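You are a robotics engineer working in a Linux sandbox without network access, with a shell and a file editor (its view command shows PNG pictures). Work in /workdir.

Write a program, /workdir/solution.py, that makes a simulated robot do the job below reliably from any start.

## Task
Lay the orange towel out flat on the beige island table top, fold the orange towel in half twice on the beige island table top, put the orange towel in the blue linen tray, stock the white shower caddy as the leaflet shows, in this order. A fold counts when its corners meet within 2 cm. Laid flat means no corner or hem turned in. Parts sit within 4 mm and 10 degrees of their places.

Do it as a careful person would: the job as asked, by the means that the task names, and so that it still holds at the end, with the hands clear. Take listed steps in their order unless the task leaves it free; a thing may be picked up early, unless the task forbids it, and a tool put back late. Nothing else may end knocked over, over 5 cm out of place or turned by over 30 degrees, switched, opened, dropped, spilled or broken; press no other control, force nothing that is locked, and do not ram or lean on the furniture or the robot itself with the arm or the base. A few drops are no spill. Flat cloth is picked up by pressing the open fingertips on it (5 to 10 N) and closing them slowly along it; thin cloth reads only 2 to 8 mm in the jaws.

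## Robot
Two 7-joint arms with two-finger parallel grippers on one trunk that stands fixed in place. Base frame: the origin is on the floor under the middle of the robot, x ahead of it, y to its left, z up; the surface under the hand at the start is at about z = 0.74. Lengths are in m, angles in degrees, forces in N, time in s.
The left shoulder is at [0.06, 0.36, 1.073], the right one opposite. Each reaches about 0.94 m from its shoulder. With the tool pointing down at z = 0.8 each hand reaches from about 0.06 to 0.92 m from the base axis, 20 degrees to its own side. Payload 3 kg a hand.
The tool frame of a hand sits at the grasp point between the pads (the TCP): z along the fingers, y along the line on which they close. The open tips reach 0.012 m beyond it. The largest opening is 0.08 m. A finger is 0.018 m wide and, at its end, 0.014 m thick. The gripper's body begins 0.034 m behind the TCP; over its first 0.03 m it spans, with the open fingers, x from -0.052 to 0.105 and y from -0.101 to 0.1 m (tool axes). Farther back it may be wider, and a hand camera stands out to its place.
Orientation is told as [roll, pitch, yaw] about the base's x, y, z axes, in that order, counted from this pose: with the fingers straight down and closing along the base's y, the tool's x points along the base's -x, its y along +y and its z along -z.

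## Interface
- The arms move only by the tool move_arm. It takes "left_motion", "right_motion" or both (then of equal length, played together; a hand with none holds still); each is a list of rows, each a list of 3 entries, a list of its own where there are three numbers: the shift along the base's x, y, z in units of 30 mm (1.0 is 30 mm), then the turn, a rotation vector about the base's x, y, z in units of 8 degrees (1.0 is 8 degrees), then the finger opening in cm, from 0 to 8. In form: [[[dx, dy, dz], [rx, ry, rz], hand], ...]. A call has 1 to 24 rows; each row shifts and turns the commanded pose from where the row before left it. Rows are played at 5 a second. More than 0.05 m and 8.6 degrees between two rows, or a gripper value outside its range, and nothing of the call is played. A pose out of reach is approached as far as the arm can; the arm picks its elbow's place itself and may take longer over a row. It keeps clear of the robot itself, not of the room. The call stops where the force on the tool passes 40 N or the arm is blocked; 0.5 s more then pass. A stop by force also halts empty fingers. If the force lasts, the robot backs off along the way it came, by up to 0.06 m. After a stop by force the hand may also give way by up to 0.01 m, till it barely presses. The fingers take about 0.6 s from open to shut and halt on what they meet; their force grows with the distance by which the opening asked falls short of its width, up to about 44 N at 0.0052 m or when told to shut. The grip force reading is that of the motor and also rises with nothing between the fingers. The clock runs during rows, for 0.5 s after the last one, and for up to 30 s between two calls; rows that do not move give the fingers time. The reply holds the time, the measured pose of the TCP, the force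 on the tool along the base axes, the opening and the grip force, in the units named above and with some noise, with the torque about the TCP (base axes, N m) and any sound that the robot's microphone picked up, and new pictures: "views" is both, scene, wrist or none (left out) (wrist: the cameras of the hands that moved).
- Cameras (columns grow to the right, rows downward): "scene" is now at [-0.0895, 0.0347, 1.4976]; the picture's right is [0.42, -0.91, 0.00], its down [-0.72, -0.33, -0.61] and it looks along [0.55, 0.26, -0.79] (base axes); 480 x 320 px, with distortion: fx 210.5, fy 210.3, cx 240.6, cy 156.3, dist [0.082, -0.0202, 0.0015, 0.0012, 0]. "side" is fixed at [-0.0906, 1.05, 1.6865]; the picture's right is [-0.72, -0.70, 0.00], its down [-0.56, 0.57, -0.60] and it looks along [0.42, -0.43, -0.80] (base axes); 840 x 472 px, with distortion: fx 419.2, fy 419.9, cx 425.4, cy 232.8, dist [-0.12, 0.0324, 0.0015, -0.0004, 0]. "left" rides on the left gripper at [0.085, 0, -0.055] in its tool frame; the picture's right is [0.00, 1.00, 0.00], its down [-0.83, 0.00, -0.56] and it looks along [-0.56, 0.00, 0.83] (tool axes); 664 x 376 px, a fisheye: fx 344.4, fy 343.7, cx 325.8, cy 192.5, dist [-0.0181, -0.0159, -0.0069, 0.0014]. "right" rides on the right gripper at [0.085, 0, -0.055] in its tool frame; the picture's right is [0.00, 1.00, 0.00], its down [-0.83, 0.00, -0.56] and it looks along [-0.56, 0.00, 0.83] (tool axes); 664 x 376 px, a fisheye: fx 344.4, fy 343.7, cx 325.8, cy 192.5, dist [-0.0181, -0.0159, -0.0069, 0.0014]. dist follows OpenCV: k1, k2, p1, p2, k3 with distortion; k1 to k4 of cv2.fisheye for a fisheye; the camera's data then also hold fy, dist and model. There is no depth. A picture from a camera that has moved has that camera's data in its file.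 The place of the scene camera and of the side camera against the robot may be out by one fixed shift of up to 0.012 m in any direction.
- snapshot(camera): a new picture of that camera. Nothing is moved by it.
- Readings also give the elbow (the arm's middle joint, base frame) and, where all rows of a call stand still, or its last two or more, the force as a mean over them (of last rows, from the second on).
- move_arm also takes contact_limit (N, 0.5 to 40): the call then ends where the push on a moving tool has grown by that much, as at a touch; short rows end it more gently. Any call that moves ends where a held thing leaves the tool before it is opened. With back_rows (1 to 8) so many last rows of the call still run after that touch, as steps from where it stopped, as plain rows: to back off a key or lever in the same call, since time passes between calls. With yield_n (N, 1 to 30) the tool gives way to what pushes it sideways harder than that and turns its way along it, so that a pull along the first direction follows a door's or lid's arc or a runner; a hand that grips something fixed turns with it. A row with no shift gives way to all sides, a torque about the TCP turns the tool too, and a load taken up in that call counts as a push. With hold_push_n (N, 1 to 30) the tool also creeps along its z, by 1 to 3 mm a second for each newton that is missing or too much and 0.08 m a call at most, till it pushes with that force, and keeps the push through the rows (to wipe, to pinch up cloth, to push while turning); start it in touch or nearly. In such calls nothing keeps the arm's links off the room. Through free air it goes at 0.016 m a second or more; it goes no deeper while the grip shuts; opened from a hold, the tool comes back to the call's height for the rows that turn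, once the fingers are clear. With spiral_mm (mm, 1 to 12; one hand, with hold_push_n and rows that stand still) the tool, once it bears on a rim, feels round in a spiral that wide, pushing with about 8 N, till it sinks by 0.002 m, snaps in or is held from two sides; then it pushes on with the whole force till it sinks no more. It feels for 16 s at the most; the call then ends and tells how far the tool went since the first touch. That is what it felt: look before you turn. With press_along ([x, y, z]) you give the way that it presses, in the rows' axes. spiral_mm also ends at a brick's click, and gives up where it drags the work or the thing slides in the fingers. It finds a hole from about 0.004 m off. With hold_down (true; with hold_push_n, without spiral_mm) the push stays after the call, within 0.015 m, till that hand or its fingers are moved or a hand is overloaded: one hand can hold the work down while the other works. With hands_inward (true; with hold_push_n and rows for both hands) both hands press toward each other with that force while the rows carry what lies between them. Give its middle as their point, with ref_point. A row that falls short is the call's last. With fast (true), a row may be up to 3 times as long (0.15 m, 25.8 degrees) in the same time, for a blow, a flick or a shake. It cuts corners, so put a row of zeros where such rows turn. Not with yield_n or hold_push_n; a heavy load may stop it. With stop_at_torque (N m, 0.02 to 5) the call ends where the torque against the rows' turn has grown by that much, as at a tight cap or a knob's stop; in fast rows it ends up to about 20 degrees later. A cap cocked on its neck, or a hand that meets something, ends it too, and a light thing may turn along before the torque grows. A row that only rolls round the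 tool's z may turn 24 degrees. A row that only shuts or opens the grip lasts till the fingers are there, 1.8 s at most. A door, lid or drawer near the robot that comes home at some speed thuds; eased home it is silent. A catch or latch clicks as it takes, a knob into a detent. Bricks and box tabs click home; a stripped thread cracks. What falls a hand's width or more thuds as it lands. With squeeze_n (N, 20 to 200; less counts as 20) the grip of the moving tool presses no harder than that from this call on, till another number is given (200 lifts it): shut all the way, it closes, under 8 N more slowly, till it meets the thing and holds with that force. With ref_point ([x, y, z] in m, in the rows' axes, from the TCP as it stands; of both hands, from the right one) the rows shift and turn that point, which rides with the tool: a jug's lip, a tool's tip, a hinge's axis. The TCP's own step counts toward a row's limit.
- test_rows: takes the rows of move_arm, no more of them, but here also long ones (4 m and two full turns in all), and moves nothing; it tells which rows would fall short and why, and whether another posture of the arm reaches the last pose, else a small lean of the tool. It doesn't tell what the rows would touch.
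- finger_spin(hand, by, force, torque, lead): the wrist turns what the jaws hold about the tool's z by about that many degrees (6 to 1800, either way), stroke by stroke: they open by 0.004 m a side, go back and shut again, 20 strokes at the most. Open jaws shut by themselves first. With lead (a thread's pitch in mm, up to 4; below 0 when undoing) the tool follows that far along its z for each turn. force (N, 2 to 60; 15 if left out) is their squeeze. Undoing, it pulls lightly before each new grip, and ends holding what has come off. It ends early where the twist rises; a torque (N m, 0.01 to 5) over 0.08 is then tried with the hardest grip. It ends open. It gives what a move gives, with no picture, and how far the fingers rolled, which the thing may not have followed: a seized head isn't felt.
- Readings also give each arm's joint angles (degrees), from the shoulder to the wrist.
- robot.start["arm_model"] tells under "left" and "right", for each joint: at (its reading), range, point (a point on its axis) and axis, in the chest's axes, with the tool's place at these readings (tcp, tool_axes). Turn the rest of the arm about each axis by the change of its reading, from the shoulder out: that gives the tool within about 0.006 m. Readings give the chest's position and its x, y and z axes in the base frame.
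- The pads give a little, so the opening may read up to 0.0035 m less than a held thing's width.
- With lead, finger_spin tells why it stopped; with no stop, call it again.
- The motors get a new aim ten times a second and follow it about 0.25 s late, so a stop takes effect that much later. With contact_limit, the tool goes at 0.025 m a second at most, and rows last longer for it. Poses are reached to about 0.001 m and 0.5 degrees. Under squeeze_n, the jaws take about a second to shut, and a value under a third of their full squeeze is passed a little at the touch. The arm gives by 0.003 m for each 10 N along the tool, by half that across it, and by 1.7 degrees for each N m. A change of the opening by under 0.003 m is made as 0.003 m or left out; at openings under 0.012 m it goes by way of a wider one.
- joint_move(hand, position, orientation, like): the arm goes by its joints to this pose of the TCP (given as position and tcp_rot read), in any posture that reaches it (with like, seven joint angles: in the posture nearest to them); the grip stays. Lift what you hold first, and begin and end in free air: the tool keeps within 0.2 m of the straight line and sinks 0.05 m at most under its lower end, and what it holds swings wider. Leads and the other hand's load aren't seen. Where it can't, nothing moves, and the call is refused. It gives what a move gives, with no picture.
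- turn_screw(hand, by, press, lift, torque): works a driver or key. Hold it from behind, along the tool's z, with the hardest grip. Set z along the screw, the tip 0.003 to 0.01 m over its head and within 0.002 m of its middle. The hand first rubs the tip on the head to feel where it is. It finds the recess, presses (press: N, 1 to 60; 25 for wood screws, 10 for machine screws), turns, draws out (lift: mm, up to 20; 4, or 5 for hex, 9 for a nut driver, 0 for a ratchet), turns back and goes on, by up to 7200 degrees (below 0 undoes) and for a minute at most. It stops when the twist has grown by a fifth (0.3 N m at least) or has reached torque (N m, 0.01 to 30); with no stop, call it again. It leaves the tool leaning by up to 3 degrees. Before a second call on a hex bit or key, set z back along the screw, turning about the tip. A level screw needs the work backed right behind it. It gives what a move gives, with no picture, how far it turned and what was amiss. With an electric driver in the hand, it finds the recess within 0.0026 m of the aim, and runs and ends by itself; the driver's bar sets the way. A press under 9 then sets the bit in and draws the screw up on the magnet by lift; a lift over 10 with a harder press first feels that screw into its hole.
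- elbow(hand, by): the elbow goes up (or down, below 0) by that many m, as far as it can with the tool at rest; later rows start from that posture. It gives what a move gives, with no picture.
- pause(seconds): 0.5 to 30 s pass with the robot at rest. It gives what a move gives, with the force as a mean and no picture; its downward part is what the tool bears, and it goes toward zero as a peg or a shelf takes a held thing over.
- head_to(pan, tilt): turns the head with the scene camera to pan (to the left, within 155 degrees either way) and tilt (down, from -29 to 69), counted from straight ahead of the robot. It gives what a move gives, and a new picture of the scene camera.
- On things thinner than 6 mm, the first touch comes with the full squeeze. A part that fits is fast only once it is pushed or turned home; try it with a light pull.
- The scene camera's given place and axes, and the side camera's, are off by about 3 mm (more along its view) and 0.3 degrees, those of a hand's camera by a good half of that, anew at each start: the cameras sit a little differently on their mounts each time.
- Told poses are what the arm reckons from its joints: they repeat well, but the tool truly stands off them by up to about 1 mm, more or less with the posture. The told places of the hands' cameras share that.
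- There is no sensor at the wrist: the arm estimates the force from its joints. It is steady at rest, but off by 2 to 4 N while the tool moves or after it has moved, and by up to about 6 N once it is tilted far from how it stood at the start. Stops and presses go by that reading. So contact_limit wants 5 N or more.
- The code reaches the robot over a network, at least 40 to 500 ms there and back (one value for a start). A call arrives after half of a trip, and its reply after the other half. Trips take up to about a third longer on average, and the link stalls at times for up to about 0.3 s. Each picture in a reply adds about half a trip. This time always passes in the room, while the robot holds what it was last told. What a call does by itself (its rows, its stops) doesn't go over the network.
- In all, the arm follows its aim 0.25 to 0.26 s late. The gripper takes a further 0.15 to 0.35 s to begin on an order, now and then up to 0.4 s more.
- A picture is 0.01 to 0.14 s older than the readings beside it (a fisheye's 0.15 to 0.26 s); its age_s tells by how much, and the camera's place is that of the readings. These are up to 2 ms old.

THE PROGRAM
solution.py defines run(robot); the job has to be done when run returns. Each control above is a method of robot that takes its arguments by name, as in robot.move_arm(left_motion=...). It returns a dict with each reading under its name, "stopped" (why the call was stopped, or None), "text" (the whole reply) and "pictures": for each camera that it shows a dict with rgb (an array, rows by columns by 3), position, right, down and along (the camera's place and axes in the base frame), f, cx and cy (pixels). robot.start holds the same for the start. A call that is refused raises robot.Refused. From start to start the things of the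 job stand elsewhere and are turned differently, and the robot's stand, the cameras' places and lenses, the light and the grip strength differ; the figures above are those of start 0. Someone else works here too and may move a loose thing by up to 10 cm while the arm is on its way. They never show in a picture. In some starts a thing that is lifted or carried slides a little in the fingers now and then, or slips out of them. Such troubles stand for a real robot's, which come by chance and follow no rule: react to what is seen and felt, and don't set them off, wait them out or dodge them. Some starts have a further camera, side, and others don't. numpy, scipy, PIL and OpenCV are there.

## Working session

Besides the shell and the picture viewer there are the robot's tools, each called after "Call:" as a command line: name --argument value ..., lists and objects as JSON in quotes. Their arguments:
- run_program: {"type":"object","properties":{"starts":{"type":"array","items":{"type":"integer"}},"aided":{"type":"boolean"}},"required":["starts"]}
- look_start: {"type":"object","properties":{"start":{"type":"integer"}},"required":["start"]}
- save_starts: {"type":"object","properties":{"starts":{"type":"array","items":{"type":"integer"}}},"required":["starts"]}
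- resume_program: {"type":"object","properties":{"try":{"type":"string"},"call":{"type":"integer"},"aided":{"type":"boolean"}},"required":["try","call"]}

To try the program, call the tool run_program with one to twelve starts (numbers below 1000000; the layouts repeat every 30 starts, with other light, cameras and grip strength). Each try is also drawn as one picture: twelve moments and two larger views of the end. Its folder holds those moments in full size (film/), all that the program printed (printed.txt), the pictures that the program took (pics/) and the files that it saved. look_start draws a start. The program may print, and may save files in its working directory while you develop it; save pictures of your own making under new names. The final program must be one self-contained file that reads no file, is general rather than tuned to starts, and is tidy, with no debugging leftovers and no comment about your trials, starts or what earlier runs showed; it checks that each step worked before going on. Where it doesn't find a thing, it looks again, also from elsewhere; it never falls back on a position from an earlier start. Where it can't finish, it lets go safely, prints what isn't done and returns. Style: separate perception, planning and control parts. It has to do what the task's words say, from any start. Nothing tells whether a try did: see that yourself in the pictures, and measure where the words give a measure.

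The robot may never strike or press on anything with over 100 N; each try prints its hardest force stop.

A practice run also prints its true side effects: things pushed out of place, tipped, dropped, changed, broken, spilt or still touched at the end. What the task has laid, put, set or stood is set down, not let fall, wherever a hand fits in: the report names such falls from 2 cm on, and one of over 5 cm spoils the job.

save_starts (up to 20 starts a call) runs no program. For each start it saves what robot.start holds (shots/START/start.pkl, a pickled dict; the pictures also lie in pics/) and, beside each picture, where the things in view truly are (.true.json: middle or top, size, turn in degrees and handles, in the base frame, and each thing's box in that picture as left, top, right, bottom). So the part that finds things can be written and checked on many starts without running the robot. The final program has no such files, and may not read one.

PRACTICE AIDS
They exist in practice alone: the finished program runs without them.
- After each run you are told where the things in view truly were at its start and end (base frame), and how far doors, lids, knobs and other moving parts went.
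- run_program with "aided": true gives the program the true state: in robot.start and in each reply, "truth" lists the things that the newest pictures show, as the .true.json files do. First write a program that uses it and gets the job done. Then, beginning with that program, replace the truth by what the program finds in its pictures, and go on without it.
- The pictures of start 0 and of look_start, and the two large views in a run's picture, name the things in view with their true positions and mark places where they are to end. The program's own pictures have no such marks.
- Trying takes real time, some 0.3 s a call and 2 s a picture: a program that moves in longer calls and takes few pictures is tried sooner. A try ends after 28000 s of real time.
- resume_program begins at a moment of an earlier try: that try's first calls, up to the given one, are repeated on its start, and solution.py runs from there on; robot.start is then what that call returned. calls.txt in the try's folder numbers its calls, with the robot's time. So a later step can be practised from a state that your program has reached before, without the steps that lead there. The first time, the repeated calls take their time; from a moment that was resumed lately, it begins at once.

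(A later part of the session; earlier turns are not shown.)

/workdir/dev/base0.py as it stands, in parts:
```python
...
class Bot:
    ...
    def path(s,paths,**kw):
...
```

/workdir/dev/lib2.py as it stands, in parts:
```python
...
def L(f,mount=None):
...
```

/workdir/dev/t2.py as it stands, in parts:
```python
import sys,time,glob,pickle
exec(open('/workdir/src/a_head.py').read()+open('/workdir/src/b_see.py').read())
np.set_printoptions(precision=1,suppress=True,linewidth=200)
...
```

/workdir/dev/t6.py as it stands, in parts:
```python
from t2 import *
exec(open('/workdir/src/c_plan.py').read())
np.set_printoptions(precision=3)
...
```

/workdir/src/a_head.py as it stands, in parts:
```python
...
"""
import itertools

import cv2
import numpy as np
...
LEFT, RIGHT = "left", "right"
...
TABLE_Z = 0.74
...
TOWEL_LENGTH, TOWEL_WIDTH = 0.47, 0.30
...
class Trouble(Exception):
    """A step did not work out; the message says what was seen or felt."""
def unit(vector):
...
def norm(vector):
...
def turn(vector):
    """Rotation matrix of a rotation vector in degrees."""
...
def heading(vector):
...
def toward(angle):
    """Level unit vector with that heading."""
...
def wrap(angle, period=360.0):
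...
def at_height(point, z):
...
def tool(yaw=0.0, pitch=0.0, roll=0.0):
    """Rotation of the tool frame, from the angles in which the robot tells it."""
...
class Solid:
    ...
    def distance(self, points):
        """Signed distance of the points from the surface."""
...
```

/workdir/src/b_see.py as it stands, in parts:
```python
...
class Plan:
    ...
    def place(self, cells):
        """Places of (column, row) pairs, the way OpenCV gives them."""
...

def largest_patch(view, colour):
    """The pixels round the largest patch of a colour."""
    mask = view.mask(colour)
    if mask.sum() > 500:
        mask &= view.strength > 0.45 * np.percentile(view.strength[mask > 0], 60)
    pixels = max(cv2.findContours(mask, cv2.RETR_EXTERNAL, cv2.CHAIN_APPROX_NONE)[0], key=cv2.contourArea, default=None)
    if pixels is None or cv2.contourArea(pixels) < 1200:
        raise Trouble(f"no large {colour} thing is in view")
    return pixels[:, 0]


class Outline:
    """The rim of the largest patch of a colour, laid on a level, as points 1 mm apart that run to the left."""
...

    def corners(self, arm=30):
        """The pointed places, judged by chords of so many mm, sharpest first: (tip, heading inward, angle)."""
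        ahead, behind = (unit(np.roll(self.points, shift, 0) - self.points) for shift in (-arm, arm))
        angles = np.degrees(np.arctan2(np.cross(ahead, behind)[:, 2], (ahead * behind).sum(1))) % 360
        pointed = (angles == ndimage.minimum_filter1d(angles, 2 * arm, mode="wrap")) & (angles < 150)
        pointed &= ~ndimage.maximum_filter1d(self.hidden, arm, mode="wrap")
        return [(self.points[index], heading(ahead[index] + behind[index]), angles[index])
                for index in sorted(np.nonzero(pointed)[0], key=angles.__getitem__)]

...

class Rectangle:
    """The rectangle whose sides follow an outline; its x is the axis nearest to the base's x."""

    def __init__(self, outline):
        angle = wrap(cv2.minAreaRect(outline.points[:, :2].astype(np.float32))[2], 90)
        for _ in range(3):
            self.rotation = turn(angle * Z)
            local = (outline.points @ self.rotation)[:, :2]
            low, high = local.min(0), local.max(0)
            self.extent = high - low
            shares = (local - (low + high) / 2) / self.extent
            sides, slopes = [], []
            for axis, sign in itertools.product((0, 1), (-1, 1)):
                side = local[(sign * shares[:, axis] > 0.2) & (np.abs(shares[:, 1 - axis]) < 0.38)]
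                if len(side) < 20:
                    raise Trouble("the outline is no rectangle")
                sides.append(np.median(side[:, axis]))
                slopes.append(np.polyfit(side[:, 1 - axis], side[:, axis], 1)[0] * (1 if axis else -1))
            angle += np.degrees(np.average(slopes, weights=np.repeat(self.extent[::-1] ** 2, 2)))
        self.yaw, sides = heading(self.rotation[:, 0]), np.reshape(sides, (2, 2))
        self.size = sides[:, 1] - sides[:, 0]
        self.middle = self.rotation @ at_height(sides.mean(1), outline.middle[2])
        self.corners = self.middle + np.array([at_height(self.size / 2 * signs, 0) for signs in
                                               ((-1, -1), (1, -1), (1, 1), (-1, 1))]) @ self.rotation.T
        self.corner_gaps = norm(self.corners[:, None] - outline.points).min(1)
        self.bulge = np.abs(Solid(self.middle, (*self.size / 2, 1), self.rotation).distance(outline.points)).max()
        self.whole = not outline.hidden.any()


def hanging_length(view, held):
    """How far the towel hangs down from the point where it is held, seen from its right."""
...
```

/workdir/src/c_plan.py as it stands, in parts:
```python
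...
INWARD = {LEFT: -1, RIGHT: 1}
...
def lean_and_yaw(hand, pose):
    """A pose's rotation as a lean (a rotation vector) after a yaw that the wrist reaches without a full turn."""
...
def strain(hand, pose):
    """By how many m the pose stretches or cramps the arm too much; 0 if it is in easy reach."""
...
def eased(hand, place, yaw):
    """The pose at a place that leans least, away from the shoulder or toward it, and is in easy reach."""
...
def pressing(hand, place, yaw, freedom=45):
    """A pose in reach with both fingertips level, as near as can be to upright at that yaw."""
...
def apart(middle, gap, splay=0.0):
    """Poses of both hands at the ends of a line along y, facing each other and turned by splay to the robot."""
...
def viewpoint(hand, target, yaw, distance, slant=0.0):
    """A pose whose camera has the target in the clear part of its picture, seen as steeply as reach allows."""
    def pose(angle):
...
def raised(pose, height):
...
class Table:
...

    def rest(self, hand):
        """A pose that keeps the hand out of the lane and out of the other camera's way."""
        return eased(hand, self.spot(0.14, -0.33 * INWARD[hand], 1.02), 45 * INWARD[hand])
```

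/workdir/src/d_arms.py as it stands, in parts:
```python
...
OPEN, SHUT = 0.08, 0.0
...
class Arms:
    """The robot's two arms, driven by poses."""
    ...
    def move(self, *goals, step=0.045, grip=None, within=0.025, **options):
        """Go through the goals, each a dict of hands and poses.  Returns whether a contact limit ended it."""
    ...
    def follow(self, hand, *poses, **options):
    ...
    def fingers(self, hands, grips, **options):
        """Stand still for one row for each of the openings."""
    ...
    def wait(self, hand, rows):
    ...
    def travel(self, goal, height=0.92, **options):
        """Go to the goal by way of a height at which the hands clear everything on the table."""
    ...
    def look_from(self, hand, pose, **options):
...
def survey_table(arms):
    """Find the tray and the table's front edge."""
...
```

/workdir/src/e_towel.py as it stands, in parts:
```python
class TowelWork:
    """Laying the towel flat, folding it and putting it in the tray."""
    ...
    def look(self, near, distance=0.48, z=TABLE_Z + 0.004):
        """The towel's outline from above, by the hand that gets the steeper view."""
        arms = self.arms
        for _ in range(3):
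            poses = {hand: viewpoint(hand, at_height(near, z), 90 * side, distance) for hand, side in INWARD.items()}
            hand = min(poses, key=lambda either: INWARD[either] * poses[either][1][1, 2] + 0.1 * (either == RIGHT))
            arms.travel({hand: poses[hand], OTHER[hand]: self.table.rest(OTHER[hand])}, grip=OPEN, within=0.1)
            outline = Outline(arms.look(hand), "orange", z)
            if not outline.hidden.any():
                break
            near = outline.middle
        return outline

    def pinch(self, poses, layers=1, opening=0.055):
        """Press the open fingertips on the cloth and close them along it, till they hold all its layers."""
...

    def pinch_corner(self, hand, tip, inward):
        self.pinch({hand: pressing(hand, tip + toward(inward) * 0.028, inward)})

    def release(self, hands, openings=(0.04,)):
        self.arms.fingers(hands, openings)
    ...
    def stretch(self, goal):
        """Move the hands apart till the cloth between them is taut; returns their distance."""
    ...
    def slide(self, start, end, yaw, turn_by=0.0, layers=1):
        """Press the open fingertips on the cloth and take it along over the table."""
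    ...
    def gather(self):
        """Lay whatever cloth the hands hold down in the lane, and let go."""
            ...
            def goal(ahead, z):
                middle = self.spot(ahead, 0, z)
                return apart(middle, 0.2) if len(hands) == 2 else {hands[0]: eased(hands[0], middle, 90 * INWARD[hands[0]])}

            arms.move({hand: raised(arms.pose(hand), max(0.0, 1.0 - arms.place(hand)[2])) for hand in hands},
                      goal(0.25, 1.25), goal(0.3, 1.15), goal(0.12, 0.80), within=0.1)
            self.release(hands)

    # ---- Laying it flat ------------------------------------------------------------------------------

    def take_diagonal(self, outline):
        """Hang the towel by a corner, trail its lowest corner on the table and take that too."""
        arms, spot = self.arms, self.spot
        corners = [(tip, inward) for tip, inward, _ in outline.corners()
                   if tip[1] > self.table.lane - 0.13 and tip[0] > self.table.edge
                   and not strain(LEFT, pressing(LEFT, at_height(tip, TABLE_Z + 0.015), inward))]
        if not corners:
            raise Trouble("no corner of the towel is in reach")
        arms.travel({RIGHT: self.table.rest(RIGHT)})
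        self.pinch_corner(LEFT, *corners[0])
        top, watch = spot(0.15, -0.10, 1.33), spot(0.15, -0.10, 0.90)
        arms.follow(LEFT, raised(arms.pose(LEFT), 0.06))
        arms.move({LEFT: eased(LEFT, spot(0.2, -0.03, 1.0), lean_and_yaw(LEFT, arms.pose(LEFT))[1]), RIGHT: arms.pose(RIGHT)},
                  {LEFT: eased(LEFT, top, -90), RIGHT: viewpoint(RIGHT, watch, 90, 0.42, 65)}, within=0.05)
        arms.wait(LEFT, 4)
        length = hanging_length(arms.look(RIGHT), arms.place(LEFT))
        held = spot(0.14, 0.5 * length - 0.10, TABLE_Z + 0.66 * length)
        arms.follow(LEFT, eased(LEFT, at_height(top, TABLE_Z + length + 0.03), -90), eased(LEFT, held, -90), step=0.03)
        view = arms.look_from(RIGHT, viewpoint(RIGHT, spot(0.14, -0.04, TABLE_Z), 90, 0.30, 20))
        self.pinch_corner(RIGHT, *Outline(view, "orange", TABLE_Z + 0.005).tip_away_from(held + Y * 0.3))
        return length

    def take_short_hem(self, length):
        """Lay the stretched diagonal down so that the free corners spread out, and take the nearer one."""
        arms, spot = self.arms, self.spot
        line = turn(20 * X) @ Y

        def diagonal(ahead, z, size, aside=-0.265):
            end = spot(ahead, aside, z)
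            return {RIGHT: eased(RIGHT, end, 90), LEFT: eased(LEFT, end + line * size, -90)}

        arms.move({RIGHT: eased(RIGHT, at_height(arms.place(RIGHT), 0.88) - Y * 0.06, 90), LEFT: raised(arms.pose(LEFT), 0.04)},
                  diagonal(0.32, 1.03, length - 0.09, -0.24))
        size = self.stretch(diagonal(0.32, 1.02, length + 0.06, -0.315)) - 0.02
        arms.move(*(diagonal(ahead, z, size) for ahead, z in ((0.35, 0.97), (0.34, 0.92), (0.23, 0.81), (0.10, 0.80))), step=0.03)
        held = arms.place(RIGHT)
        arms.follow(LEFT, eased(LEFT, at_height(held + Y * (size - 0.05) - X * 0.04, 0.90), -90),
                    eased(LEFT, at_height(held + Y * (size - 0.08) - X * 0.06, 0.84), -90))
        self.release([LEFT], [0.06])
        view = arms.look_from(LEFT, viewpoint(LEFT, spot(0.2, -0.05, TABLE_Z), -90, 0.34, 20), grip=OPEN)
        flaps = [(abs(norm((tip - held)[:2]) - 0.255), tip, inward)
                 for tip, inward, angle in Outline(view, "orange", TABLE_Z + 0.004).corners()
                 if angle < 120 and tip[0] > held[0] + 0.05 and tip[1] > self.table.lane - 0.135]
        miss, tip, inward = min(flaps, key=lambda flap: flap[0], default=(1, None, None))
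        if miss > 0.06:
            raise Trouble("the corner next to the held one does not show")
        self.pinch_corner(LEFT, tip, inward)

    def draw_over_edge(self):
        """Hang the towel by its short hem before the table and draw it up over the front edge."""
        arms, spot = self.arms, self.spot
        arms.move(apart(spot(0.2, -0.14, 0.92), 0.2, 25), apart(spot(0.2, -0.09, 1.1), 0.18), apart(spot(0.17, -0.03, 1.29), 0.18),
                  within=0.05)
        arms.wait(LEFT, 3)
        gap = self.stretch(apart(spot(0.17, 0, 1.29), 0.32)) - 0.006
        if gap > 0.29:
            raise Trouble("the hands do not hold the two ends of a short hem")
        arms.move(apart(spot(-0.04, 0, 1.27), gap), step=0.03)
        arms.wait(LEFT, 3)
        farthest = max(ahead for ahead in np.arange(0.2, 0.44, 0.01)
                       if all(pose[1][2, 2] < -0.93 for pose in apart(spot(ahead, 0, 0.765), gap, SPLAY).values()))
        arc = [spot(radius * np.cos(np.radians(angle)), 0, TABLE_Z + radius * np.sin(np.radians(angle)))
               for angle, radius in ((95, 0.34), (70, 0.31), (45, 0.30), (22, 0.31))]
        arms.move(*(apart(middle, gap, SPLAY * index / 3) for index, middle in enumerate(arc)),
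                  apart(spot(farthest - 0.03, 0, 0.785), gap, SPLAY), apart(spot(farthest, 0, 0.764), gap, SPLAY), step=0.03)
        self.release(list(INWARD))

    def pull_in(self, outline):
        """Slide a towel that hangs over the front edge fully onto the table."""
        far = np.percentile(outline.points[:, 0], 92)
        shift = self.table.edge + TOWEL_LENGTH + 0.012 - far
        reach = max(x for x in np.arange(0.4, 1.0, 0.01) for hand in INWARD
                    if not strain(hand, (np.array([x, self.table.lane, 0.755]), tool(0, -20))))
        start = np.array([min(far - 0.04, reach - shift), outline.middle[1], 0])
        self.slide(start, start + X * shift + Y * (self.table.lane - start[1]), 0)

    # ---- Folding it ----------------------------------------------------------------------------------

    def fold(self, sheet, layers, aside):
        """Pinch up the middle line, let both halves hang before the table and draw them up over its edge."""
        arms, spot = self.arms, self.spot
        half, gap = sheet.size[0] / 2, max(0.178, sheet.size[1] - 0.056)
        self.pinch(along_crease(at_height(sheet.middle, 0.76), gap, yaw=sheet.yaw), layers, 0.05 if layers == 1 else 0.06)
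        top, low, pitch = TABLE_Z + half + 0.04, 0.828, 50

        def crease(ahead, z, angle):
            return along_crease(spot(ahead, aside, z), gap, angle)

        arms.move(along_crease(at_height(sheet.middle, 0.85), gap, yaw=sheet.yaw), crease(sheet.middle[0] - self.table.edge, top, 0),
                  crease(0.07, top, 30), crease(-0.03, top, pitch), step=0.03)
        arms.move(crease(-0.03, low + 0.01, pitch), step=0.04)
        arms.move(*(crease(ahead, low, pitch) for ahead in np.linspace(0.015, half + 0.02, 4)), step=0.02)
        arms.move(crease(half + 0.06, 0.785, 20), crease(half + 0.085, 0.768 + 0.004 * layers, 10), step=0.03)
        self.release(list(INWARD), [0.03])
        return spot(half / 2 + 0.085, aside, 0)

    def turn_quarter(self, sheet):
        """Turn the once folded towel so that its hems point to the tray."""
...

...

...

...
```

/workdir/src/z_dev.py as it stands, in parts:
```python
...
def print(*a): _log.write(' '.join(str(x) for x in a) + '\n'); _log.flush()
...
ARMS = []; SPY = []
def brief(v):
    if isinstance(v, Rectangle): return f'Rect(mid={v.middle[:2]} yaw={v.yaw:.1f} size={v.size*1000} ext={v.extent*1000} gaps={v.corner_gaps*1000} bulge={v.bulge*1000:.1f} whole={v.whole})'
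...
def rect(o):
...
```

View /workdir/start0/pics/000_side.png

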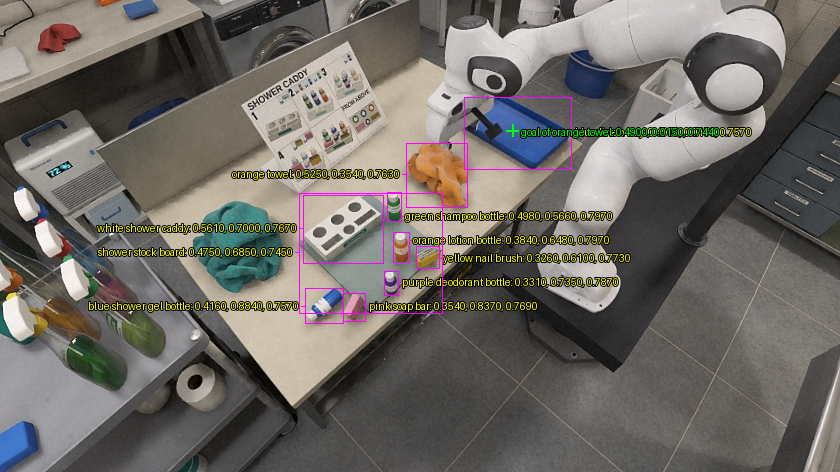

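```bash
cd /workdir; ls dev runs | head -150 | tr '\n' ' '; echo; cat dev/e6.py; cat dev/ms.py; cat dev/lib2.py
```

```text
dev: base0.py cam.py e1.py e10.py e11.py e12.py e13.py e14.py e15.py e16.py e17.py e18.py e19.py e2.py e20.py e21.py e22.py e23.py e24.py e25.py e26.py e3.py e4.py e5.py e6.py e7.py e8.py e9.py lib1.py lib2.py ms.py multi.py sheet.py show.py summ.py summ2.py t1.py t2.py t3.py t4.py t5.py t6.py t7.py v1.py v2.py v3.py x1.py  runs: 003_start0 004_start0 004_start1 004_start6 004_start9 005_start0 005_start1 006_start0 007_start0 008_start0 009_start0 009_start10 009_start12 009_start15 009_start16 009_start18 009_start21 009_start22 009_start27 009_start4 009_start6 009_start9 010_start9 011_start9 012_start9 013_start9 014_start9 015_start9 016_start9 017_start9 018_start9 019_start0 019_start22 020_start9 021_start9 022_start9 023_start9 024_start9 025_start9 026_start9 027_start9 028_start9 029_start100 029_start30 029_start35 029_start38 029_start42 029_start48 029_start49 029_start52 029_start53 029_start56 029_start57 029_start58 030_start30 030_start36 030_start40 030_start45 030_start48 030_start52 030_start64 030_start69 030_start72 030_start76 030_start81 030_start87 
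import os
def pinchpose(h,xy,yaw):
    best=None
    for dy in (0,-15,15,-30,30,-45,45):
        for t in (0,-5,5,-10,10,-15,15,20,30,40):
            R=rpy(0,t,yaw+dy); sp=span(h,[*xy,0.755],R)
            c=abs(dy)/30+abs(t)/15+max(0,sp-0.70)*300+max(0,0.25-sp)*300
            if best is None or c<best[0]: best=(c,R)
    return best[1]
def run(robot):
    b=Bot(robot); print(os.getcwd(),sys.argv)
    rng=np.random.default_rng(int(robot.start['pictures']['scene']['f']*1000))
    first=int(rng.choice([1,3])); mode=str(rng.choice(['neutral','neutral','r140','vertical'])); print('VAR',first,mode)
    o=np.array(b.truth['blue linen tray_top']['top'])-[0.49,0.015,0.744]; o[2]=0; print('off',o)
    def T(x,y,z): return np.array([x,y,z])+o
    c=b.corners(); d=unit(np.array(b.truth['orange towel']['centre'][:2])-c[first][:2]); a=ang(d)
    az=ang(c[first][:2]-SH[L][:2])
    while a>az+110: a-=360
    flip=0
    if a<az-200: a+=180; flip=180
    print('yaw',a,flip)
    b.go(left=[carry(L,T(0.5,0.35,1.0),a/2),carry(L,[*c[first][:2],0.92],a)],right=[carry(Rr,T(0.42,-0.05,1.0),40),carry(Rr,T(0.42,-0.08,0.98),70)])
    xy=c[first][:2]+0.028*d
    b.pinch({L:(xy,pinchpose(L,xy,a))})
    ya=-90+flip
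    b.go(left=[carry(L,T(0.5,0.28,0.95),a),carry(L,T(0.47,0.22,1.2),(a+ya)/2),carry(L,T(0.45,0.19,1.325),ya)])
    b.still([L],[0]*6)
    b.go(left=[carry(L,T(0.45,0.41,1.10),ya)],step=0.03)
    b.snap('right','tail'); k=first^2
    c=b.corners(); d=unit(b.pos(L)[:2]-c[k][:2]); xy=c[k][:2]+0.028*d
    b.pinch({Rr:(xy,pinchpose(Rr,xy,ang(d)))})
    b.go(left=[carry(L,T(0.45,0.42,1.14),ya),carry(L,T(0.40,0.48,1.18),ya)],right=[carry(Rr,T(0.48,0.18,0.9),90),carry(Rr,T(0.40,0.04,1.03),90)])
    b.go(left=carry(L,T(0.40,0.55,1.2),ya),right=carry(Rr,T(0.40,-0.01,1.02),90),contact_limit=5)
    b.say('taut',L,Rr); b.snap('side','taut'); b.snap('right','taut')
    dist=np.linalg.norm(b.pos(L)-b.pos(Rr))-0.02; print('dist',dist)
    g=np.radians(20)
    def two(x,z,y=0.03): return carry(L,T(x,y+dist*np.cos(g),z+dist*np.sin(g)),ya),carry(Rr,T(x,y,z),90,0)
    P=[two(0.34,0.97),two(0.35,0.92),two(0.46,0.81),two(0.60,0.80)]
    b.go(left=[p[0] for p in P],right=[p[1] for p in P],step=0.03)
    R=carry(L,T(0.68,0.45,0.84),ya)[1]
    b.go(left=[carry(L,T(0.66,0.48,0.90),ya),(T(0.68,0.45,0.84),R),(T(0.68,0.45,0.84),R,6),carry(L,T(0.64,0.42,0.93),ya),(T(0.55,0.29,0.97),rpy(0,15,0))])
    b.snap('left','flaps')
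    c=b.corners(); k2=k^1; xy=c[k2][:2]+[0.028,0]
    b.pinch({L:(xy,pinchpose(L,xy,0))})
    def pair(x,z,gap,yl,yr,t=0,y=0.30,dz=0): return carry(L,T(x,y+gap/2,z-dz),yl,t,0.70),carry(Rr,T(x,y-gap/2,z),yr,t,0.70)
    def both(P,**kw): b.go(left=[p[0] for p in P],right=[p[1] for p in P],**kw)
    if mode=='neutral':
        both([pair(0.55,0.92,0.2,-45,90,y=0.15),pair(0.5,1.1,0.15,-90,90,y=0.2),pair(0.48,1.3,0.15,-90,90,y=0.25)]); yl,yr=-90,90
    if mode=='r140':
        both([pair(0.55,0.92,0.2,-30,110,y=0.15),pair(0.5,1.1,0.2,-45,140,y=0.2),pair(0.48,1.3,0.2,-45,140,y=0.25)]); yl,yr=-45,140
    if mode=='vertical':
        both([pair(0.55,0.92,0.2,-45,90,y=0.15),pair(0.5,1.15,0.17,-90,90,y=0.2,dz=0.1),pair(0.48,1.35,0.16,-90,90,y=0.25,dz=0.16),pair(0.48,1.3,0.16,-90,90,y=0.25)]); yl,yr=-90,90
    b.still([L,Rr],[0]*3); b.snap('side','slack')
    both([pair(0.48,1.3,0.21,yl,yr)])
    both([pair(0.48,1.3,0.31,yl,yr)],contact_limit=5)
    b.say('taut',L,Rr); b.snap('side','taut2'); b.snap('scene','taut2')
    dist=np.linalg.norm(b.pos(L)-b.pos(Rr))-0.006; print('dist',dist)
    both([pair(0.52,1.25,dist,yl,yr,45)])
    both([pair(0.71,1.24,dist,yl,yr,45),pair(0.66,1.15,dist,yl,yr,35),pair(0.53,0.96,dist,yl,yr,15),pair(0.39,0.80,dist,yl,yr,0),pair(0.32,0.768,dist,yl,yr,0)],step=0.048)
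    b.say('laid',L,Rr)
    b.still([L,Rr],[4])
    P=[[(b.pos(h)+[0,0,0.04],None,4),(b.pos(h)+[0.08,0,0.14],None,4)] for h in (L,Rr)]
    b.go(left=P[0]+[carry(L,T(0.52,0.30,1.1),0)+(8,),(T(0.56,0.30,1.19),rpy(0,22,0),8)],right=P[1]+[(T(0.4,-0.05,1.0),rpy(0,0,45),8)]*2)
    b.snap('left','laidT')
    b.say('end',L)
import sys,re; sys.path.insert(0,'/workdir/dev')
from sheet import *
# ms.py RUN starts(or all) tagglob[,..] ncols W [top]
pre=sys.argv[1]; which=sys.argv[2]; tags=sys.argv[3].split(','); n=int(sys.argv[4]); W=int(sys.argv[5]); TOP=len(sys.argv)>6
ims=[]
for d in sorted(glob.glob(f'/workdir/runs/{pre}*'),key=lambda d:int(d.split('start')[1])):
    s=d.split('start')[1]
    if which!='all' and s not in which.split(','): continue
    m=re.search(r'edge=([-\d.]+) lane=([-\d.]+)',open(d+'/log.txt').read()); o=[float(m.group(1))-0.282,float(m.group(2))-0.30] if m else [0,0]
    for tag in tags:
        t,_,sl=tag.partition('@'); fs=sorted(glob.glob(d+f'/snap*{t}.pkl'))
        if sl: fs=eval(f'fs[{sl}]')
        for f in fs:
            if TOP: im=top(f,0.24+o[0],0.82+o[0],-0.12*(sys.argv[6]=='w')+0.06*(sys.argv[6]!='w')+o[1],0.54+o[1],0.48/W)
            else:
                im=marked(f)[::-1,::-1]; im=cv2.resize(im,(W,int(W*im.shape[0]/im.shape[1])),interpolation=cv2.INTER_AREA)
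            im=np.ascontiguousarray(im); cv2.putText(im,s+' '+f.split('snap_')[-1][:-4],(4,16),0,0.5,(255,0,0),2); ims.append(im)
save('a',tile(ims,n))
import sys,time,glob,pickle,re
exec(''.join(open(f).read() for f in sorted(glob.glob('/workdir/src/[a-c]_*.py'))))
np.set_printoptions(precision=3,suppress=True,linewidth=200)
def save(n,im): cv2.imwrite('/workdir/tmp/'+n+'.png',np.ascontiguousarray(im[...,::-1]) if im.ndim==3 else im)
def L(f,mount=None):
    r=pickle.load(open(f,'rb')); m=mount if mount is not None else r.get('mount'); m=np.zeros(6) if m is None else m
    v=View(next(iter(r['pictures'].values())),r.get('opening') or 0.08,m); v.rec=r
    return v,{t['name']:t for t in r.get('truth') or [] if 'centre' in t}
from sheet import tile
```

```bash
cd /workdir; cat dev/t7.py; cat dev/sheet.py; ls runs/030_start30/ | head -40; grep -hE '^(!|<|RECT|END|Table)|Error' runs/030_start30/log.txt
```

```text
from lib2 import *
def feats(o,i):
    P=o.points; g=lambda k:P[(i+k)%len(P)]
    def ang(a0,a1):
        a,b=unit(g(a1)-g(a0)),unit(g(-a1)-g(-a0)); return np.degrees(np.arctan2(np.cross(a,b)[2],a@b))%360
    return ang(0,8),ang(4,16),ang(16,36)
rows=[]
for f in sorted(glob.glob('/workdir/runs/030*/snap*.pkl')):
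    if not re.search('look|take',f): continue
    v,T=L(f)
    if 'orange towel' not in T or v.axes[2][2]>-0.75: continue
    o=Outline(v,'orange',0.744); c=v.on_level(v.project(np.array(T['orange towel']['own_corners'])),0.744); z=np.array(T['orange towel']['own_corners'])[:,2]
    for tip,inw,a in o.corners():
        if a>125: continue
        i=norm(o.points-tip).argmin(); d=norm(c-tip); k=d.argmin()
        rows.append((d[k]<0.009,f.split('start')[1][:32],k,round(z[k],3),round(a),*np.round(feats(o,i))))
for t in (True,False):
    print(t); seen=0
    for r in rows:
        if r[0]==t and ('take' in r[1] or int(r[1].split('_')[1])<20): print('  ',*r[1:])
import sys,glob,pickle,numpy as np,cv2
sys.path.insert(0,'/workdir/dev')
from cam import *
def snap(f):
    r=pickle.load(open(f,'rb')); v=View(next(iter(r['pictures'].values()))); T=[t for t in r.get('truth',[]) or [] if t['name']=='orange towel']
    return v,(np.array(T[0]['own_corners']) if T else None)
def marked(f,scale=1):
    v,c=snap(f); im=cv2.resize(v.rgb,None,fx=scale,fy=scale,interpolation=cv2.INTER_CUBIC)
    if c is not None:
        for i,p in enumerate(v.project(c)*scale): cv2.circle(im,tuple(int(a) for a in p),6,(0,0,255),1); cv2.putText(im,str(i),(int(p[0])+6,int(p[1])),0,0.4,(0,0,255))
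    return im
def top(f,x0=0.25,x1=0.85,y0=0.1,y1=0.58,res=0.0012,z=0.745):
    v,c=snap(f); im=v.ortho(x0,x1,y0,y1,z,res)
    if c is not None:
        for i,q in enumerate(v.on_plane(v.project(c),z)):
            p=(int((y1-q[1])/res),int((x1-q[0])/res)); cv2.circle(im,p,8,(0,0,255),1); cv2.putText(im,str(i),(p[0]+8,p[1]),0,0.4,(0,0,255))
    return im
def tile(ims,n):
    h=max(i.shape[0] for i in ims); w=max(i.shape[1] for i in ims)
    ims=[np.pad(i,((0,h-i.shape[0]),(0,w-i.shape[1]),(0,0))) for i in ims]
    while len(ims)%n: ims.append(ims[0]*0)
    return np.vstack([np.hstack(ims[i:i+n]) for i in range(0,len(ims),n)])
calls.txt
film
film.png
log.txt
pics
printed.txt
snap_003_right_.pkl
snap_006_right_.pkl
snap_008_left_look.pkl
snap_016_right_take_diagonal.pkl
snap_020_right_take_diagonal.pkl
snap_032_left_take_short_hem.pkl
snap_046_left_look.pkl
snap_053_left_look.pkl
solution.py
Table(edge=0.2845 lane=0.2997 Rect(mid=[0.492 0.014] yaw=-0.0 size=[325.309 216.06 ] ext=[326.601 217.342] gaps=[7.133 7.303 7.36  8.046] bulge=5.6 whole=True)) SPLAY 40
< look Outline(mid=[0.509 0.337] area=0.237 hidden=0)
< take_diagonal 0.5120
< stretch 0.5179
< stretch 0.2314
< look Outline(mid=[0.493 0.285] area=0.899 hidden=0)
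RECT Rect(mid=[0.488 0.293] yaw=1.6 size=[448.59  284.901] ext=[472.995 302.118] gaps=[19.158  3.139 13.617  3.403] bulge=20.3 whole=True)
< look Outline(mid=[0.533 0.297] area=0.971 hidden=0)
RECT Rect(mid=[0.53  0.296] yaw=1.5 size=[472.012 293.271] ext=[479.951 296.776] gaps=[5.157 7.959 1.436 4.489] bulge=11.5 whole=True)
END 107.2 real=355
```

```bash
cd /workdir; python - <<'EOF'
import re
p='src/b_see.py'; s=open(p).read()
a=s.index("    def corners(self, arm=30):"); b=s.index("class Rectangle:")
s=s[:a]+'''    def _opening(self, near, far):
        """At each point: the angle between the rim's chords from near to far mm on either side, and its bisector."""
        ahead, behind = (unit(np.roll(self.points, side * far, 0) - np.roll(self.points, side * near, 0)) for side in (-1, 1))
        return np.degrees(np.arctan2(np.cross(ahead, behind)[:, 2], (ahead * behind).sum(1))) % 360, ahead + behind

    def corners(self):
        """The pointed places, those first that look most like a true corner of the cloth."""
        angles, inward = self._opening(0, 30)
        flaws = np.abs(self._opening(16, 36)[0] - 89) + np.abs(self._opening(4, 16)[0] - 96)
        pointed = (angles == ndimage.minimum_filter1d(angles, 60, mode="wrap")) & (angles < 150)
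        pointed &= ~ndimage.maximum_filter1d(self.hidden, 30, mode="wrap")
        return [Corner(self.points[index], heading(inward[index]), flaws[index])
                for index in sorted(np.nonzero(pointed)[0], key=flaws.__getitem__)]


'''+s[b:]
s=s.replace('''def largest_patch(view, colour):''','''Corner = namedtuple("Corner", "tip inward flaw")


def largest_patch(view, colour):''')
open(p,'w').write(s)
p='src/a_head.py'; s=open(p).read()
s=s.replace("import itertools\n","import itertools\nfrom collections import namedtuple\n")
open(p,'w').write(s)

p='src/e_towel.py'; s=open(p).read()
a=s.index("    # ---- Laying it flat"); b=s.index("    # ---- Folding it")
s=s[:a]+'''    # ---- Laying it flat ------------------------------------------------------------------------------

    def lay_flat(self):
        """Take whichever step brings the towel nearer to lying flat, till it does; returns its rectangle."""
        near = self.spot(0.22, 0.02, 0)
        for _ in range(16):
            try:
                outline = self.look(near)
                sheet, far_hem = square_sheet(outline), short_hem(outline, 180, self.table)
                if sheet and abs(sheet.size[0] - TOWEL_LENGTH) < 0.012:
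                    return sheet
                if sheet and sheet.corners[:, 0].min() < self.table.edge + 0.01:
                    self.pull_in(sheet)
                elif far_hem:
                    self.take_corners(far_hem)
                    self.draw_over_edge()
                else:
                    self.take_short_hem(self.take_diagonal(outline))
                    self.lay_toward_robot()
            except Trouble as trouble:
                print(f"Laying the towel flat, once more: {trouble}")
                self.gather()
        raise Trouble("the towel could not be laid flat")

    def take_diagonal(self, outline):
        """Hang the towel by a corner, trail its lowest corner on the table and take that too."""
        arms, spot = self.arms, self.spot
        corners = [corner for corner in outline.corners() if self.table.is_free(corner.tip)
                   and not strain(LEFT, corner_grasp(LEFT, corner))]
        if not corners:
            raise Trouble("no corner of the towel is in reach")
        arms.travel({RIGHT: self.table.rest(RIGHT)})
        self.pinch({LEFT: corner_grasp(LEFT, corners[0])})
        top, watch = spot(0.15, -0.10, 1.33), spot(0.15, -0.10, 0.90)
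        arms.follow(LEFT, raised(arms.pose(LEFT), 0.06))
        arms.move({LEFT: eased(LEFT, spot(0.2, -0.03, 1.0), lean_and_yaw(LEFT, arms.pose(LEFT))[1]), RIGHT: arms.pose(RIGHT)},
                  {LEFT: eased(LEFT, top, -90), RIGHT: viewpoint(RIGHT, watch, 90, 0.42, 75)}, within=0.05)
        arms.wait(LEFT, 4)
        length = hanging_length(arms.look(RIGHT), arms.place(LEFT))
        if length < 0.475:
            raise Trouble("the towel does not hang by a corner")
        held = spot(0.14, 0.5 * length - 0.10, TABLE_Z + 0.66 * length)
        arms.follow(LEFT, eased(LEFT, at_height(top, TABLE_Z + length + 0.03), -90), eased(LEFT, held, -90), step=0.03)
        view = arms.look_from(RIGHT, viewpoint(RIGHT, spot(0.14, -0.04, TABLE_Z), 90, 0.30, 20))
        tails = [corner for corner in Outline(view, "orange", TABLE_Z + 0.005).corners() if corner.tip[1] < held[1] - 0.1]
        if not tails:
            raise Trouble("the trailing corner does not show")
        self.pinch({RIGHT: corner_grasp(RIGHT, min(tails, key=lambda corner: corner.tip[1] + 0.0005 * corner.flaw))})
        return length

    def take_short_hem(self, length):
        """Lay the stretched diagonal down so that the free corners spread out, and take the nearer one."""
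        arms, spot = self.arms, self.spot

        def diagonal(ahead, z, size, aside=-0.27):
            end = spot(ahead, aside, z)
            return {RIGHT: eased(RIGHT, end, 90), LEFT: eased(LEFT, end + turn(20 * X) @ Y * size, -90)}

        arms.move({RIGHT: eased(RIGHT, at_height(arms.place(RIGHT), 0.88) - Y * 0.06, 90), LEFT: raised(arms.pose(LEFT), 0.04)},
                  diagonal(0.12, 1.03, length - 0.08, -0.25))
        size = self.stretch(diagonal(0.12, 1.02, length + 0.06, -0.32)) - 0.02
        if size < 0.45:
            raise Trouble("the hands do not hold the two ends of a diagonal")
        arms.move(*(diagonal(ahead, z, size) for ahead, z in ((0.06, 0.97), (0.07, 0.92), (0.18, 0.81), (0.32, 0.80))), step=0.03)
        held = arms.place(RIGHT)
        arms.follow(LEFT, eased(LEFT, spot(0.38, 0.18, 0.90), -90), eased(LEFT, spot(0.40, 0.15, 0.84), -90))
        self.release([LEFT], [0.06])
        view = arms.look_from(LEFT, viewpoint(LEFT, spot(0.2, -0.05, TABLE_Z), -90, 0.34, 20), grip=OPEN)
        flaps = [corner for corner in Outline(view, "orange", TABLE_Z + 0.004).corners() if self.table.is_free(corner.tip)
                 and corner.tip[0] < held[0] - 0.05 and abs(norm((corner.tip - held)[:2]) - 0.255) < 0.055]
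        if not flaps:
            raise Trouble("the corner next to the held one does not show")
        self.pinch({LEFT: corner_grasp(LEFT, flaps[0])})
        arms.move(apart(spot(0.27, -0.15, 0.92), 0.2, -20), apart(spot(0.22, -0.1, 1.1), 0.17), within=0.05)

    def take_corners(self, hem):
        self.pinch({hand: corner_grasp(hand, corner) for hand, corner in hem.items()})
        middle, gap = (self.arms.place(LEFT) + self.arms.place(RIGHT)) / 2, norm(self.arms.place(LEFT) - self.arms.place(RIGHT))
        self.arms.move({hand: raised(self.arms.pose(hand), 0.05) for hand in hem},
                       apart(at_height(middle - X * 0.06, 1.0), gap - 0.02, 45), within=0.05)

    def hang(self, splay):
        """Let the towel hang from the hem between the hands, and pull that hem taut; returns the hands' distance."""
        self.arms.move(apart(self.spot(0.18, 0, 1.27), 0.19, splay), within=0.05)
        self.arms.wait(LEFT, 3)
        gap = self.stretch(apart(self.spot(0.18, 0, 1.27), 0.32, splay)) - 0.006
        if gap > 0.29:
            raise Trouble("the hands do not hold the two ends of a short hem")
        return gap

    def lay_toward_robot(self):
        """Trail the free hem on the table, so that it lies straight with its corners in reach of both hands."""
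        gap = self.hang(0)
        self.arms.move(*(apart(self.spot(ahead, 0, z), gap) for ahead, z in
                         ((0.37, 1.23), (0.32, 1.19), (0.20, 1.11), (0.05, 0.93), (0.04, 0.86), (0.06, 0.79))), step=0.035, within=0.05)
        self.release(list(INWARD))

    def draw_over_edge(self):
        """Hang the towel before the table and draw it up over the front edge, which smooths it."""
        arms, spot, gap = self.arms, self.spot, self.hang(45)
        arms.move(apart(spot(-0.04, 0, 1.27), gap, 45), step=0.03)
        arms.wait(LEFT, 3)
        farthest = max(ahead for ahead in np.arange(0.2, 0.44, 0.01)
                       if all(pose[1][2, 2] < -0.99 for pose in apart(spot(ahead, 0, 0.765), gap, 45).values()))
        arc = [spot(radius * np.cos(np.radians(angle)), 0, TABLE_Z + radius * np.sin(np.radians(angle)))
               for angle, radius in ((95, 0.32), (70, 0.29), (45, 0.28), (22, 0.28))]
        arms.move(*(apart(middle, gap, 45) for middle in (*arc, spot(farthest - 0.03, 0, 0.78), spot(farthest, 0, 0.76))), step=0.03)
        arms.fingers(list(INWARD), [SHUT] * 2, hold_push_n=4)
        arms.move({hand: (arms.place(hand) - Y * side * 0.004, arms.pose(hand)[1]) for hand, side in INWARD.items()},
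                  grip=0.055, step=0.002, hold_push_n=4)
        self.release(list(INWARD), [0.055])

    def pull_in(self, sheet):
        """Slide a towel that hangs over the front edge fully onto the table."""
        far = sheet.corners[1:3].mean(0)
        shift = self.table.edge + TOWEL_LENGTH + 0.018 - far[0]
        reach = max(x for x in np.arange(0.4, 1.0, 0.01) for hand in INWARD
                    if not strain(hand, (np.array([x, self.table.lane, 0.755]), tool(0, -20))))
        start = far - sheet.rotation[:, 0] * max(0.04, far[0] + shift - reach)
        self.slide(start, start + X * shift + Y * (self.table.lane - start[1]), 0)

'''+s[b:]
s=s.replace('''    def pinch_corner(self, hand, tip, inward):
        self.pinch({hand: pressing(hand, tip + toward(inward) * 0.028, inward)})

''','')
s=s.replace('''            if not outline.hidden.any():
                break
''','''            if not outline.hidden.any() or norm((outline.middle - near)[:2]) < 0.04:
                break
''')
open(p,'w').write(s)

p='src/c_plan.py'; s=open(p).read()
s=s.replace('''    def rest(self, hand):''','''    def is_free(self, place):
        """Whether the fingers can press on the table there."""
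        return place[0] > self.edge + 0.005 and place[1] > self.lane - 0.165

    def rest(self, hand):''')
s=s.rstrip('\n')+'''


# ---- The towel ---------------------------------------------------------------------------------------

def corner_grasp(hand, corner):
    """The pose that pinches up a ridge along a corner's bisector."""
    return pressing(hand, at_height(corner.tip + toward(corner.inward) * 0.028, TABLE_Z + 0.015), corner.inward)


def square_sheet(outline):
    """The outline's rectangle if it is as wide as the towel, with straight sides and no corner turned in."""
    try:
        sheet = Rectangle(outline)
    except Trouble:
        return None
    square = sheet.bulge < 0.014 and sheet.corner_gaps[1:3].max() < 0.011
    return sheet if square and abs(sheet.size[1] - TOWEL_WIDTH + 0.005) < 0.012 else None


def short_hem(outline, inward, table):
    """Two clean corners, by hand, that end a short hem from which the cloth lies toward that heading."""
    corners = [corner for corner in outline.corners() if corner.flaw < 35 and table.is_free(corner.tip)]
    for left, right in itertools.permutations(corners, 2):
        hem = {LEFT: left, RIGHT: right}
        line = left.tip - right.tip
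        if 0.23 < norm(line) < 0.315 and abs(heading(line) - 90) < 30 and all(
                abs(wrap(corner.inward - inward + INWARD[hand] * 45)) < 35 and not strain(hand, corner_grasp(hand, corner))
                for hand, corner in hem.items()):
            return hem
    return None


'''
open(p,'w').write(s)
EOF
cat > dev/x2.py <<'EOF'
_look = TowelWork.look
def look(self, *a, **k):
    o = _look(self, *a, **k); rect(o); print('CORNERS', [(c.tip[:2].round(3).tolist(), round(c.inward), round(c.flaw)) for c in o.corners()]); return o
TowelWork.look = look
def trial(robot):
    arms = Arms(robot); table = survey_table(arms); print(brief(table))
    w = TowelWork(arms, table)
    _g = w.gather; n = [0]
    def g():
        n[0] += 1
        if n[0] > 2: raise RuntimeError('enough')
        _g()
    w.gather = g
    w.lay_flat()
EOF
sed -i 's/^def brief(v):/def brief(v):\n    if isinstance(v, Corner): return f"C({v.tip[:2]} {v.inward:.0f} {v.flaw:.0f})"/' src/z_dev.py
./mk.sh x2; python - <<'EOF'
import sys; sys.path.insert(0,'/workdir/dev')
from lib2 import *
for f in sorted(glob.glob('/workdir/runs/030*/snap_00*look.pkl'))+sorted(glob.glob('/workdir/runs/030*/snap_01*look.pkl')):
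    v,T=L(f); o=Outline(v,'orange',0.744); c=np.array(T['orange towel']['own_corners'])
    print(f[-38:],[(int(norm(c[:,:2]-k.tip[:2]).argmin()),round(1000*norm(c[:,:2]-k.tip[:2]).min()),round(k.inward),round(k.flaw)) for k in o.corners()[:4]])
EOF
```

```text
1323 solution.py
uns/030_start30/snap_008_left_look.pkl [(1, 1, 147, 6), (2, 120, -123, 37), (0, 70, 14, 62), (3, 44, -25, 69)]
uns/030_start36/snap_008_left_look.pkl [(1, 3, 145, 3), (2, 120, -127, 41), (0, 70, 10, 59), (3, 70, -72, 61)]
uns/030_start40/snap_008_left_look.pkl [(1, 3, 144, 8), (2, 119, -127, 38), (0, 69, 11, 57), (3, 69, -71, 63)]
uns/030_start45/snap_008_left_look.pkl [(1, 5, 146, 5), (2, 125, -124, 38), (0, 69, 9, 53), (3, 48, -25, 63)]
uns/030_start48/snap_008_left_look.pkl [(1, 2, 146, 4), (2, 122, -124, 35), (0, 71, 8, 57), (3, 47, -25, 68)]
uns/030_start64/snap_008_left_look.pkl [(1, 3, 145, 3), (2, 124, -123, 35), (0, 70, 8, 53), (3, 72, -72, 58)]
uns/030_start69/snap_008_left_look.pkl [(1, 3, 145, 4), (2, 124, -124, 39), (0, 67, 9, 59), (3, 46, -26, 70)]
uns/030_start72/snap_008_left_look.pkl [(1, 2, 145, 7), (2, 124, -123, 37), (0, 68, 10, 56), (3, 48, -26, 64)]
uns/030_start76/snap_008_left_look.pkl [(1, 1, 145, 3), (2, 121, -124, 41), (0, 70, 11, 59), (3, 69, -71, 66)]
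uns/030_start81/snap_005_left_look.pkl [(1, 3, 144, 3), (2, 121, -125, 35), (0, 69, 10, 62), (3, 45, -25, 64)]
ns/030_start52/snap_011_right_look.pkl [(1, 4, 146, 10), (2, 125, -115, 27), (0, 67, 8, 44), (3, 40, -25, 59)]
ns/030_start87/snap_011_right_look.pkl [(1, 3, 146, 5), (2, 127, -119, 24), (0, 64, 9, 44), (3, 46, -27, 63)]
```

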